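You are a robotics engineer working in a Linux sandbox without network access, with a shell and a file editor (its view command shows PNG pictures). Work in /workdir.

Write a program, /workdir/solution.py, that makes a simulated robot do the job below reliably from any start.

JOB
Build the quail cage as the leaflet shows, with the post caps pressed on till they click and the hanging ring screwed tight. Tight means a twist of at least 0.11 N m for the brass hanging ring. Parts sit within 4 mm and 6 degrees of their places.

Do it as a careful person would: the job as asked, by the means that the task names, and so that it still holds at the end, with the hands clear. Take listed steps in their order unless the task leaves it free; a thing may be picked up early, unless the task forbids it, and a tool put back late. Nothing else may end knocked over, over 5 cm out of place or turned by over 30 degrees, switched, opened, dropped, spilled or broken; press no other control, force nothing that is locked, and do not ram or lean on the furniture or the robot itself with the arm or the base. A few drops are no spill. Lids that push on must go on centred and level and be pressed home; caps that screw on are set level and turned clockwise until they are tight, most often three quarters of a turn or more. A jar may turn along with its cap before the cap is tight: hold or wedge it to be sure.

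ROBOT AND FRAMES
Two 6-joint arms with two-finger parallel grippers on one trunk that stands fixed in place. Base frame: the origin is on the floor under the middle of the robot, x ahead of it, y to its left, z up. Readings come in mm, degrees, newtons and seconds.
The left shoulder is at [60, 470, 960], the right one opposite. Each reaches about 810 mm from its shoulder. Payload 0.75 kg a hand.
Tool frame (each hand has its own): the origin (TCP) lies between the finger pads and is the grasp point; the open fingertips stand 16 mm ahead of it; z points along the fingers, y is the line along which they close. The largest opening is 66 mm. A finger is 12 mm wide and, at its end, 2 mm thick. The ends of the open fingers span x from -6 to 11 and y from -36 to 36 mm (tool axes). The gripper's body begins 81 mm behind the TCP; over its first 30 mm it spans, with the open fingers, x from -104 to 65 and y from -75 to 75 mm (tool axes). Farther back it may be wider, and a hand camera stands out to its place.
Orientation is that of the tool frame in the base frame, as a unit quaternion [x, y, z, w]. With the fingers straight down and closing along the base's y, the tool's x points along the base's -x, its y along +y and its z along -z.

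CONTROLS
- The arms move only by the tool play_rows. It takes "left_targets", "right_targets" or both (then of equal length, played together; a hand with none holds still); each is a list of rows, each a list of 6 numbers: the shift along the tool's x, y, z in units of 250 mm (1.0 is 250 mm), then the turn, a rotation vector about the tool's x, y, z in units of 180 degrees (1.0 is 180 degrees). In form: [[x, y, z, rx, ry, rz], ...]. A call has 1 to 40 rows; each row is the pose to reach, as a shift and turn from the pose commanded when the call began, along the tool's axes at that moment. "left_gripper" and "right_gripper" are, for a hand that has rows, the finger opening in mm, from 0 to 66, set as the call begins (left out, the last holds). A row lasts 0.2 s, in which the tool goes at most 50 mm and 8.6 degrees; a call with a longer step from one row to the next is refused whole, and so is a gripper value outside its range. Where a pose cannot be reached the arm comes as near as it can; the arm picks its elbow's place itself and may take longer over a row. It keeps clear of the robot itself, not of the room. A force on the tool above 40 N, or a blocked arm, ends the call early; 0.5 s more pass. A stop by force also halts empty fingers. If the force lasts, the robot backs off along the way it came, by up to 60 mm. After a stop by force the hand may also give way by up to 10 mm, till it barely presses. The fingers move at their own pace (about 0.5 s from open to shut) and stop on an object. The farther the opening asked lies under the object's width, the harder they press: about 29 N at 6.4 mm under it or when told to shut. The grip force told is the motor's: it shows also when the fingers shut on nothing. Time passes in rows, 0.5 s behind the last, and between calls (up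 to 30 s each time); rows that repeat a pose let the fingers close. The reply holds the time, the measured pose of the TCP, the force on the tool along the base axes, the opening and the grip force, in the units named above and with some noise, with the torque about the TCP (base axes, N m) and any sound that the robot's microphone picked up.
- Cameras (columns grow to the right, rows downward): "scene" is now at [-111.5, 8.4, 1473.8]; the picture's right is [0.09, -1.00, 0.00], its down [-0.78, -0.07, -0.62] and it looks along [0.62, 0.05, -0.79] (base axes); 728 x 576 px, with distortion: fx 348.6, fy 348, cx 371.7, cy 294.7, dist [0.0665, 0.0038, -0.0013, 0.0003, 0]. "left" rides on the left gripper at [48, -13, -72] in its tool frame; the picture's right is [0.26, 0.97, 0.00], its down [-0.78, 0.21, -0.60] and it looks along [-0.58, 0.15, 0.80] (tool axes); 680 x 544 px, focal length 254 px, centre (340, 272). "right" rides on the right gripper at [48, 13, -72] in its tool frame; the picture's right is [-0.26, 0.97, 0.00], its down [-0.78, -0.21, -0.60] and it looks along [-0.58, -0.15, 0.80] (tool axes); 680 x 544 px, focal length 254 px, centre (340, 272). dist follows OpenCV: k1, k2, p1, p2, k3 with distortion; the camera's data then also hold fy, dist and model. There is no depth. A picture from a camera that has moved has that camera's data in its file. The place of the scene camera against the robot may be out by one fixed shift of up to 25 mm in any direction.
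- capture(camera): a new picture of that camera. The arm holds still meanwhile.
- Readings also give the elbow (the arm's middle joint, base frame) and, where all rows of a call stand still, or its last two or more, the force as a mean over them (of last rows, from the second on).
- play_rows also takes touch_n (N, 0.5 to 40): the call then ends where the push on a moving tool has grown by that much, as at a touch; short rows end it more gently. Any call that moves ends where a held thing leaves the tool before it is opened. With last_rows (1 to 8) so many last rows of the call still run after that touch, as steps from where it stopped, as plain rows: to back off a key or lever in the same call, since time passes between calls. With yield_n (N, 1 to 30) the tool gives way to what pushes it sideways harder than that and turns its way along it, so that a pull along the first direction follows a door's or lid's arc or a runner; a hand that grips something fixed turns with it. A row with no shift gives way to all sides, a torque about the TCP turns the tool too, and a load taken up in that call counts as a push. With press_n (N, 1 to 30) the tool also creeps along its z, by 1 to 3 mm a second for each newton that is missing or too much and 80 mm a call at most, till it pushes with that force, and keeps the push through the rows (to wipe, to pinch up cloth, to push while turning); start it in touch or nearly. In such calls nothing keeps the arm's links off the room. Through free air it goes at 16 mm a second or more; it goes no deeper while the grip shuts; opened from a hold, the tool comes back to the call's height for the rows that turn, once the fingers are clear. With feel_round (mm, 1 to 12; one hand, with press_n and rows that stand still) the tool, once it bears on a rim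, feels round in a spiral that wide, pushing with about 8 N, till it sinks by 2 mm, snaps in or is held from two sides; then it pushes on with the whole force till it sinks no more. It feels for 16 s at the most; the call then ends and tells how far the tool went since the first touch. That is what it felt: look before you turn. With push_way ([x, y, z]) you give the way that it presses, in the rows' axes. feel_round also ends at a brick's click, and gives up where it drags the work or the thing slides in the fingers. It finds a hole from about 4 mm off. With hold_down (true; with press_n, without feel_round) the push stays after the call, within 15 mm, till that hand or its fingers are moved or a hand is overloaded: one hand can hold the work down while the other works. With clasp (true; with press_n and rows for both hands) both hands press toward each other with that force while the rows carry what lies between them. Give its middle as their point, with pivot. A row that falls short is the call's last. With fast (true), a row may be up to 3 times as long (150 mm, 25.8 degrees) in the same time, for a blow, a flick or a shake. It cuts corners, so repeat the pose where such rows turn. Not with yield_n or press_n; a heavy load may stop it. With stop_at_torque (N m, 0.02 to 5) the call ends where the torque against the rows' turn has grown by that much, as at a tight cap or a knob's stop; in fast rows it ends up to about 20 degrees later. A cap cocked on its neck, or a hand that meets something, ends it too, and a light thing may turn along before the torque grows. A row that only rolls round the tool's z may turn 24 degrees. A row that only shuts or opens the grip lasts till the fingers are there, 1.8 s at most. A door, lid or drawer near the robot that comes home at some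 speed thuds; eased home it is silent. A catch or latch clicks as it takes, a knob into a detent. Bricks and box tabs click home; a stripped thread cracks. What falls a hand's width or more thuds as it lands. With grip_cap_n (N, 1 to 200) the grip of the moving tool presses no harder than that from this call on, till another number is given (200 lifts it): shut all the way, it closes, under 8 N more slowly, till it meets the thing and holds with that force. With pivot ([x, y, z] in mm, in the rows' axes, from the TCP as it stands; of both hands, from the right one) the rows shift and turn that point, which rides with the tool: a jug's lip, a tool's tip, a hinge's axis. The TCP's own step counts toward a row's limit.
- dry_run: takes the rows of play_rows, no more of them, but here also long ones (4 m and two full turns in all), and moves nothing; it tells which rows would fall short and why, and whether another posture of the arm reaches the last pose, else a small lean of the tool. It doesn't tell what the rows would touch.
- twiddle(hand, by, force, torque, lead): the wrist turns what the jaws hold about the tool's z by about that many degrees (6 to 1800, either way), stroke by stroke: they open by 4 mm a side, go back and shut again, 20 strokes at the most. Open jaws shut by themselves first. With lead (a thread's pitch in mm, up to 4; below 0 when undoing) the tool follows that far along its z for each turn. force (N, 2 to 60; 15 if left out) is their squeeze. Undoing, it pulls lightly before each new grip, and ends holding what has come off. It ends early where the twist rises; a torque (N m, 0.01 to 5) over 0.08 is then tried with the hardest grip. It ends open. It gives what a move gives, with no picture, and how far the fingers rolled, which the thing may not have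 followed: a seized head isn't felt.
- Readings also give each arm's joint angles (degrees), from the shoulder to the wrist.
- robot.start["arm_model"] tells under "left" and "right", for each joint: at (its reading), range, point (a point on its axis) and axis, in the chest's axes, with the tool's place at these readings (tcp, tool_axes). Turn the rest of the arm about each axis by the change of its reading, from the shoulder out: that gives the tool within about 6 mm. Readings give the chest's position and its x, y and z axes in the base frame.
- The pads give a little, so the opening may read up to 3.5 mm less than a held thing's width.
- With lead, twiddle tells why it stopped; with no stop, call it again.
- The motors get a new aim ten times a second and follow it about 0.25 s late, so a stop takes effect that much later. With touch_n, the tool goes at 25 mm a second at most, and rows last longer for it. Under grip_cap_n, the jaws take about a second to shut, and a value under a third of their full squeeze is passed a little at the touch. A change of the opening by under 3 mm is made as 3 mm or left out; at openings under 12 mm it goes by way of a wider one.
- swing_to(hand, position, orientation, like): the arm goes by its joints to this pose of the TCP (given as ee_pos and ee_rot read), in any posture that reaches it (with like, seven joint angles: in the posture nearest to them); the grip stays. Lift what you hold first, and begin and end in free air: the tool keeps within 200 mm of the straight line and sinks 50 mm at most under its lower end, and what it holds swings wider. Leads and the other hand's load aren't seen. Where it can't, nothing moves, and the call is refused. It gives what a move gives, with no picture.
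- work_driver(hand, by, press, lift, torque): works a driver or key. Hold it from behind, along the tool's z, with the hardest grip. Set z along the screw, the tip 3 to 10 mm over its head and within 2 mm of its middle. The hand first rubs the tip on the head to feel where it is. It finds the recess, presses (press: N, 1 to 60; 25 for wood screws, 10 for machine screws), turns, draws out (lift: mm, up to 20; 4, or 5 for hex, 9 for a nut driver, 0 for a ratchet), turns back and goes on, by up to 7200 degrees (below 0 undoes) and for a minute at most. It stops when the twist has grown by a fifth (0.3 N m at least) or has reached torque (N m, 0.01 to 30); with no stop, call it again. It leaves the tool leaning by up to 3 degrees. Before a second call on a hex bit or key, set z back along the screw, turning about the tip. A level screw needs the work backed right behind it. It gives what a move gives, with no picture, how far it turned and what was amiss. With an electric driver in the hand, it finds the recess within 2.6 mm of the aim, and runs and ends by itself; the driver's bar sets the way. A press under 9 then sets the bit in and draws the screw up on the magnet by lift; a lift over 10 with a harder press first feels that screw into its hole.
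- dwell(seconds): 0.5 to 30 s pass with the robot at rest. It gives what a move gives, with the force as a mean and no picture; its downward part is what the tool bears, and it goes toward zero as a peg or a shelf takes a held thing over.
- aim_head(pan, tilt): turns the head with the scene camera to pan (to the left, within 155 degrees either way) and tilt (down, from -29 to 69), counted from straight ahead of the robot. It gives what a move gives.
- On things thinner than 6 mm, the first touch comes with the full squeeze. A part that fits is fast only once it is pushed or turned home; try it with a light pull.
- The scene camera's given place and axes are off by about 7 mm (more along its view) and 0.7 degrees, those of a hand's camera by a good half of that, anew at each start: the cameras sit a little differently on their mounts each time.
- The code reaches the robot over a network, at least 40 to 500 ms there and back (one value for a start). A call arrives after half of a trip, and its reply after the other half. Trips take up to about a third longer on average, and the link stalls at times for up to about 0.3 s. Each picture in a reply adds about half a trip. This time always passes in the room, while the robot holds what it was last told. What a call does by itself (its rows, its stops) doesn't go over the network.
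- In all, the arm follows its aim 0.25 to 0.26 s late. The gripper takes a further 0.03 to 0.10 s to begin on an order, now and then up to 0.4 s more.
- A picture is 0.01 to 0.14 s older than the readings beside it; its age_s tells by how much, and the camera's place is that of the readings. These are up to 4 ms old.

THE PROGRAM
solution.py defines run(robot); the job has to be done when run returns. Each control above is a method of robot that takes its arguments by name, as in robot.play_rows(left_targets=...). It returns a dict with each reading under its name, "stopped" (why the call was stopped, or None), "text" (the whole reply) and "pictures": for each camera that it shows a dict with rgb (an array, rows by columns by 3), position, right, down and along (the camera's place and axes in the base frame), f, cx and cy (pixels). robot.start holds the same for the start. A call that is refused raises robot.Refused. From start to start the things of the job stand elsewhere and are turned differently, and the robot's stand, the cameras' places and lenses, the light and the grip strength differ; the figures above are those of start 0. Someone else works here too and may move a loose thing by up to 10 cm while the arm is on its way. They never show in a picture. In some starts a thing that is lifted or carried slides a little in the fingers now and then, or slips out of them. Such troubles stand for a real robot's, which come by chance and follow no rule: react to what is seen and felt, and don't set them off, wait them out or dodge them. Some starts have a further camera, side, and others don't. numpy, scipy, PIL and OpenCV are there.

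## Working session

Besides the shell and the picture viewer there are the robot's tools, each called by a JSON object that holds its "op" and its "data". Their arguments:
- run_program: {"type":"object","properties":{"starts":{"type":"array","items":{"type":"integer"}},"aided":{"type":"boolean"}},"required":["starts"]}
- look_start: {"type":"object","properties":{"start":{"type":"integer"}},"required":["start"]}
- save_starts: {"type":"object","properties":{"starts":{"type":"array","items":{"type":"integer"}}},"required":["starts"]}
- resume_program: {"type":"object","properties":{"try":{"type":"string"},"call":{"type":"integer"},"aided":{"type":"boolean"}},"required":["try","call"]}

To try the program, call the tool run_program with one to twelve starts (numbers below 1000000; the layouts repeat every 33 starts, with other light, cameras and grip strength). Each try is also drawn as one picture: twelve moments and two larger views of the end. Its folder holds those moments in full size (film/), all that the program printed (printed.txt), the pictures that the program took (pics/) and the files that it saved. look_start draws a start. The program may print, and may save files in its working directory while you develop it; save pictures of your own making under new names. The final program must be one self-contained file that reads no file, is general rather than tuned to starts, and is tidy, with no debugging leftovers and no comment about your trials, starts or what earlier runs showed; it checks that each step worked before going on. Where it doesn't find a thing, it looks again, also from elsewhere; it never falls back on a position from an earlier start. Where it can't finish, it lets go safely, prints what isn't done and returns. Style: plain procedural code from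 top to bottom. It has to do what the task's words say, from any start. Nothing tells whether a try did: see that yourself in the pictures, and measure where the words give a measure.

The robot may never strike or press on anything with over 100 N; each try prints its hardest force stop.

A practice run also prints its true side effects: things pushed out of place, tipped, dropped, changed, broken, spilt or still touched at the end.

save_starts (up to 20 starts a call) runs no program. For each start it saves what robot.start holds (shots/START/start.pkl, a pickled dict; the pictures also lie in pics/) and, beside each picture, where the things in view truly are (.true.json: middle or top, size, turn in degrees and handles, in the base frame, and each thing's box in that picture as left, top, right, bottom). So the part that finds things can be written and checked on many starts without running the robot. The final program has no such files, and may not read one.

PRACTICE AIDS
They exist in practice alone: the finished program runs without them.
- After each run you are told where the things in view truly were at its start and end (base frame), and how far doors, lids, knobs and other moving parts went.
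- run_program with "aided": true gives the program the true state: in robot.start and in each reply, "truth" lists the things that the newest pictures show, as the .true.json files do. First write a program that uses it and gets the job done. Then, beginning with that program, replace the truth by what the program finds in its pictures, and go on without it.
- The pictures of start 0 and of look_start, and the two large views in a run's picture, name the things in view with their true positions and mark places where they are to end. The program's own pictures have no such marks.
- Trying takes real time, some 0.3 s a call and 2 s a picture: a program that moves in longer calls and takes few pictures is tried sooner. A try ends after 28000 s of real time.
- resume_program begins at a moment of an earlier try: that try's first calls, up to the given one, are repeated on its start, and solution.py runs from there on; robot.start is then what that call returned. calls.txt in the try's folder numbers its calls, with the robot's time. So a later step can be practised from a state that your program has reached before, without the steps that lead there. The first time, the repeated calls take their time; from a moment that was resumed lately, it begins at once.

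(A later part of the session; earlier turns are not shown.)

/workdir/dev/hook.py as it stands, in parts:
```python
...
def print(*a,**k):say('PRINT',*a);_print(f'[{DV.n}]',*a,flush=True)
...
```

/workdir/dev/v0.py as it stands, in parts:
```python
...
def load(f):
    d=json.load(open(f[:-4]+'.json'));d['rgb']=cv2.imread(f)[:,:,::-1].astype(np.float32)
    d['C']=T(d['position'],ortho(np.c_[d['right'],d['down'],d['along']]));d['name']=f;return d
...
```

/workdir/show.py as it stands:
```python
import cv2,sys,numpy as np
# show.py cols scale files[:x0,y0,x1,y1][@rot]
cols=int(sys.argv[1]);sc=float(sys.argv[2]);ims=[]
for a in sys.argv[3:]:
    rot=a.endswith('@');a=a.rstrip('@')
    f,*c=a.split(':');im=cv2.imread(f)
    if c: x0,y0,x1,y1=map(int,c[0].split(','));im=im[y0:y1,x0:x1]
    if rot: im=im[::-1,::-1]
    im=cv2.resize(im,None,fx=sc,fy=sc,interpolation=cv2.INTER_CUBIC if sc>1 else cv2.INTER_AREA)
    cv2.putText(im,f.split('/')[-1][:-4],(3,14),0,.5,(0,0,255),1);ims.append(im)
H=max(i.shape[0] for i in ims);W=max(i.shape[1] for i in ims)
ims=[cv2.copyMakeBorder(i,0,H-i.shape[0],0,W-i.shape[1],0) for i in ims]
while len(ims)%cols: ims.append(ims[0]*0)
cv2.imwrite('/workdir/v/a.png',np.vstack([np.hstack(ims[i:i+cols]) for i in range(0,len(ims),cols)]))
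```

```bash
cd /workdir; R=runs/014_start0; python3 show.py 2 0.55 $R/o_0390.jpg $R/o_0391.jpg $R/o_0401.jpg $R/o_0402.jpg; python3 dev/lg.py 014_start0 386 410 m | cut -c1-150
```

```text
386 r [251.8 14.9 877.3] err [2. -1.6 0.6 2.3 -1.3 -1.1] F [0.9, 8.0, -6.2] c
387 r [251.8 14.9 872.3] err [2.1 -2.7 -1.7 1.8 -1.4 -1.3] F [0.4, -10.8, 1.8] 
389 l [357.2 61.4 910.4] err [0.8 -0.8 -1.9 0.1 -0.3 0.1] F [-14.2, 9.9, -1.5] 
391 lr f=91 dish=74 blue=55 yellow=75 p0=90 p2=71 p3=77 p 3:[-0.9 0.2 -0.4 0.1 1.9 0.5] | F[-3.4 2.1] post 3[ 1.4 -0.5 -0.1]t3/1.7
392 r [252.6 14.2 870.6] err [-3.1 -1.3 -4.2 2.8 0.7 -2.] F [0.8, -2.0, 3.1] 
393 r [252.6 14.2 870.6] err [2.7 0.6 0.9 2.2 -1.8 -0.9] F [-0.5, 0.7, 1.5] 
394 r [252.6 14.2 870.6] err [2. -2.5 2.5 2.2 -1.4 -1.2] F [1.1, 9.1, -5.9] 
395 r [252.6 14.2 870.6] err [1.6 -3.9 -2.5 1.6 -1.3 -1.2] F [-1.5, -11.9, 2.1] 
396 r [252.6 14.2 864.7] err [1.3 1.1 0.2 2.4 -1.1 -0.4] F [-2.0, -11.5, 5.2] c
397 r [252.6 14.2 861.2] err [2.9 0.6 3.5 2.7 -1.6 -0.9] F [0.4, -11.0, 5.1] c
398 r [252.6 14.2 857.7] err [4.2 1.3 7.2 3. -2.2 -1.1] F [-0.1, -9.8, 6.8] c
398 lowered to 13.7
399 r [252.6 14.2 877.6] err [2.4 -1. -1.4 2.5 -1.3 -1.] F [1.1, 8.0, -6.6] c
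400 r [252.6 14.2 872.6] err [2.4 -3. -2. 1.7 -1.3 -1.1] F [-1.3, -7.8, 2.5] 
402 lr f=98 dish=74 blue=52 yellow=77 p0=92 p2=84 p3=77 | F[-3.8 2.1] post 3[ 0.5 -0.7 0.4]t4/1.5
403 r [252.3 14.1 870.3] err [0.6 -1.1 -1.2 2.2 -0.9 -1.] F [0.4, -9.5, 2.1] 
404 r [252.3 14.1 870.3] err [1.5 -2.5 -3.6 1.7 -1. -1.3] F [-0.6, -9.4, 1.9] 
405 r [252.3 14.1 870.3] err [2.2 -3.1 -1.1 2.1 -1.4 -1.4] F [0.1, 7.0, -5.9] 
406 r [252.3 14.1 870.3] err [2.2 -3.9 -1. 2. -1.4 -1.4] F [0.0, 5.2, -5.4] 
407 r [252.3 14.1 866.] err [1.2 0.1 -1.1 2.7 -0.8 -0.5] F [-1.6, -12.9, 3.4] c
408 r [252.3 14.1 862.5] err [2.5 -0.1 2.3 2.8 -1.3 -0.9] F [0.1, -12.0, 3.8] c
409 r [252.3 14.1 859.] err [4. 0.7 5.9 2.9 -1.8 -0.8] F [0.5, -10.6, 6.0] c
409 lowered to 13.9
410 r [252.3 14.1 877.3] err [1.2 -2.4 -2.2 2.3 -1.3 -0.9] F [1.0, 5.5, -6.1] c
410 PRINT Trying again: the post 3 does not go into its place
```

View /workdir/v/a.png

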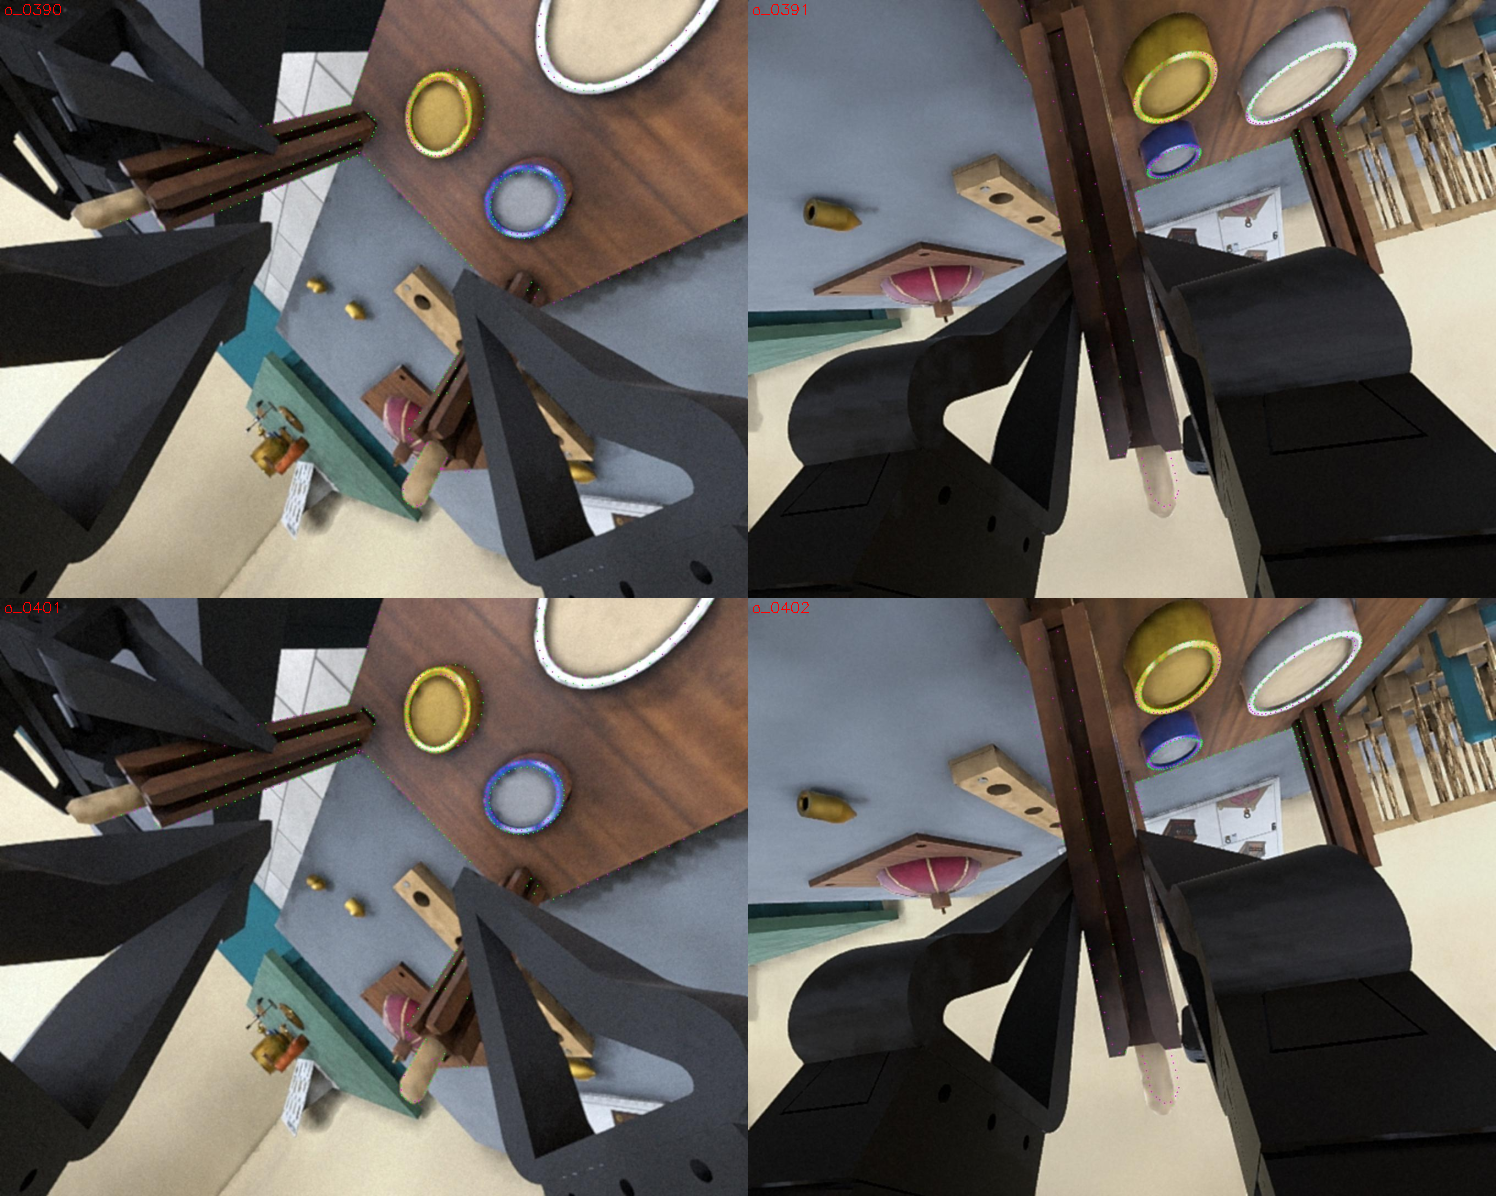

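```bash
cd /workdir; python3 - <<'E'
import pickle,numpy as np
np.set_printoptions(precision=1,suppress=True,linewidth=200)
L=pickle.load(open('runs/014_start0/log.pkl','rb'))
for n,h,b,q,aim,way,free,held,want,F,T in L:
    if h=='right' and (325<=n<=360 or 400<=n<=409): print(n,q,'q-aim',q-aim,'q-want',q-want,T)
E
```

```text
325 [ 44.1  45.9  64.7 -39.4  43.9  67.2] q-aim [-0.4 -1.1  4.7 -1.7 -4.6  3.6] q-want [-0.2 -0.9  3.5 -1.5 -4.1  3. ] [0.16, -0.17, 0.22]
326 [ 43.5  48.6  62.1 -38.8  43.3  66.5] q-aim [-0.2 -1.3  5.  -1.6 -5.   3.9] q-want [-0.1 -1.   3.6 -1.3 -4.3  3.1] [0.19, -0.18, 0.21]
327 [ 43.4  48.9  61.6 -38.5  43.4  65.8] q-aim [-0.4 -1.1  4.7 -1.5 -5.   3.3] q-want [-0.1 -0.6  3.1 -1.  -4.2  2.4] [0.19, -0.19, 0.17]
328 [ 43.5  49.3  60.9 -38.5  44.2  66. ] q-aim [-0.3 -0.8  4.1 -1.6 -4.3  3.6] q-want [-0.  -0.2  2.4 -1.  -3.4  2.6] [0.17, -0.19, 0.21]
329 [ 43.5  49.4  61.  -38.4  43.7  65.9] q-aim [-0.3 -0.8  4.3 -1.6 -4.9  3.6] q-want [-0.  -0.2  2.5 -0.9 -3.9  2.5] [0.18, -0.2, 0.18]
331 [ 43.4  44.3  63.1 -36.9  43.2  65. ] q-aim [-0.4  0.6  5.6 -1.9 -5.1  4. ] q-want [-0.1 -2.3  3.8 -1.1 -4.1  2.9] [0.16, -0.2, 0.18]
334 [ 82.7  30.   87.7 -48.   63.3 105.1] q-aim [ 0.7 -1.2  5.2 -2.6 -3.   5.2] q-want [ 0.7 -0.9  3.8 -3.1 -3.   5.1] [-0.2, 0.01, -0.28]
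337 [ 81.7  33.   91.7 -54.5  56.4 112.9] q-aim [ 0.2 -1.2  1.9 -4.6 -1.7  3.8] q-want [-0.1 -0.8  2.  -4.8 -1.3  3.6] [-0.67, -0.08, -0.24]
340 [ 83.3  35.   92.2 -57.3  57.6 117.8] q-aim [ 0.1 -0.1  3.3 -3.3 -2.4  5.1] q-want [ 0.3  0.6  1.8 -3.2 -1.4  4.5] [0.15, 0.23, 0.18]
341 [ 83.2  34.2  92.3 -57.3  57.8 117.8] q-aim [ 0.3  2.2  3.7 -3.4 -2.4  5.4] q-want [ 0.2 -0.3  1.9 -3.2 -1.2  4.5] [0.0, -0.03, 0.17]
342 [ 83.1  34.7  91.8 -57.1  58.  117.6] q-aim [ 0.2 -0.   3.4 -3.5 -2.6  5.5] q-want [ 0.   0.2  1.5 -3.  -1.   4.3] [0.21, 0.04, 0.28]
343 [ 83.1  34.1  91.8 -57.   58.2 117.4] q-aim [ 0.3  2.1  3.5 -3.6 -2.5  5.5] q-want [ 0.1 -0.3  1.5 -2.9 -0.7  4.1] [0.19, 0.01, 0.23]
344 [ 83.1  35.   91.6 -56.8  58.3 117.5] q-aim [ 0.2 -0.   3.2 -3.4 -2.2  5.2] q-want [-0.   0.1  1.1 -2.5 -0.4  3.7] [0.02, -0.2, -0.02]
345 [ 83.1  35.3  91.5 -57.2  58.3 118.3] q-aim [ 0.2  0.   3.1 -3.7 -2.   5.6] q-want [ 0.   0.1  1.  -2.6 -0.2  4.1] [-0.1, -0.29, -0.14]
346 [ 83.1  35.5  91.5 -57.8  58.2 118.5] q-aim [ 0.2 -0.2  3.  -4.1 -2.1  5.3] q-want [ 0.  -0.1  0.9 -3.   0.   3.9] [-0.24, -0.35, -0.23]
347 [ 83.1  35.7  91.6 -58.7  57.3 118.6] q-aim [ 0.2 -0.5  3.  -4.7 -1.1  4.9] q-want [-0.  -0.4  0.9 -3.7 -0.7  3.5] [-0.69, -0.35, -0.34]
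348 [ 83.1  35.8  91.5 -59.2  57.4 119.2] q-aim [ 0.3 -0.7  2.8 -4.9 -2.   5.1] q-want [ 0.1 -0.6  0.8 -3.9 -0.3  3.7] [-0.01, -0.09, 0.26]
349 [ 83.2  36.   91.3 -59.4  57.6 119.3] q-aim [ 0.3 -0.8  2.6 -5.  -1.8  4.8] q-want [ 0.1 -0.7  0.6 -4.   0.1  3.5] [-0.25, -0.27, 0.07]
350 [ 83.1  36.1  91.3 -59.6  57.1 119.3] q-aim [ 0.2 -0.9  2.5 -5.  -0.6  4.5] q-want [ 0.  -0.9  0.5 -4.  -0.2  3.1] [-0.8, -0.43, -0.29]
351 [ 83.1  36.3  91.3 -60.4  56.7 119.7] q-aim [ 0.2 -1.1  2.5 -5.6 -1.1  4.6] q-want [ 0.1 -1.   0.5 -4.6 -0.5  3.2] [-0.64, -0.37, -0.2]
352 [ 83.3  33.4  91.8 -56.2  58.7 116.6] q-aim [ 0.4  2.   3.5 -3.4 -2.4  5.4] q-want [ 0.2 -0.4  1.6 -2.6 -0.9  4.2] [0.21, 0.03, 0.22]
353 [ 83.3  34.1  91.6 -57.   58.6 117.2] q-aim [ 0.3 -0.3  3.1 -3.9 -2.1  5.4] q-want [ 0.2 -0.2  1.3 -3.1 -0.6  4.2] [-0.14, -0.27, -0.14]
356 [ 85.   37.1  88.8 -61.1  63.4 120.2] q-aim [ 0.2 -0.2  3.6 -2.5 -2.3  5.3] q-want [ 0.2  0.   1.7 -2.6 -0.6  4. ] [0.2, 0.25, 0.18]
357 [ 84.9  37.4  88.5 -60.8  63.6 120.1] q-aim [ 0.3  0.1  3.3 -3.1 -2.2  5.3] q-want [ 0.2  0.3  1.3 -2.3 -0.4  3.9] [0.21, 0.01, 0.27]
358 [ 84.9  36.6  88.4 -60.8  63.7 120.8] q-aim [ 0.4  1.9  3.3 -3.3 -2.1  6.1] q-want [ 0.2 -0.5  1.3 -2.3 -0.3  4.6] [0.01, -0.11, 0.06]
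359 [ 84.9  37.1  88.4 -60.4  63.8 120.2] q-aim [ 0.5 -0.2  3.3 -3.  -2.   5.5] q-want [ 0.2  0.   1.2 -2.  -0.2  4. ] [0.08, -0.01, 0.19]
360 [ 84.8  37.5  88.2 -61.2  62.8 120.3] q-aim [ 0.4 -0.3  3.1 -3.5 -1.3  5. ] q-want [ 0.  -0.1  1.  -2.5 -0.8  3.5] [-0.29, -0.22, -0.24]
400 [ 85.3  37.9  87.6 -61.8  65.9 120.6] q-aim [ 0.4  0.1  3.1 -2.7 -1.6  5. ] q-want [ 0.   0.1  1.1 -1.8 -0.1  3.7] [-0.17, -0.22, -0.21]
403 [ 85.6  38.3  87.5 -62.2  65.8 121.7] q-aim [ 0.2 -0.   3.1 -2.6 -2.   5.3] q-want [ 0.1 -0.1  1.  -1.5 -0.4  3.8] [0.12, 0.06, 0.16]
404 [ 85.5  38.7  87.3 -62.1  66.2 121.5] q-aim [ 0.4  0.4  2.9 -2.5 -1.8  5.1] q-want [ 0.1  0.3  0.8 -1.4 -0.   3.6] [0.04, 0.04, 0.05]
405 [ 85.5  38.3  87.7 -62.6  66.3 122.1] q-aim [ 0.4  2.2  3.3 -3.  -1.7  5.7] q-want [ 0.1  0.   1.2 -1.9  0.   4.2] [0.01, -0.1, -0.02]
406 [ 85.5  38.2  87.9 -62.6  66.2 122.1] q-aim [ 0.4  2.   3.5 -2.9 -1.7  5.7] q-want [ 0.  -0.1  1.4 -1.9 -0.   4.2] [-0.08, -0.16, -0.14]
407 [ 85.5  38.6  87.8 -62.8  64.8 122.5] q-aim [ 0.4 -0.   3.4 -2.9 -1.6  5.6] q-want [ 0.  -0.2  1.3 -1.9 -1.1  4.1] [-0.13, -0.25, -0.18]
408 [ 85.5  38.8  87.7 -63.2  65.3 123. ] q-aim [ 0.4 -0.2  3.1 -3.1 -2.1  5.6] q-want [ 0.  -0.3  1.1 -2.1 -0.5  4.2] [0.19, 0.04, 0.24]
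409 [ 85.4  39.1  87.5 -63.8  65.3 123.4] q-aim [ 0.4 -0.4  2.9 -3.6 -1.8  5.6] q-want [-0.  -0.5  0.9 -2.5 -0.2  4.2] [0.26, -0.06, 0.23]
```

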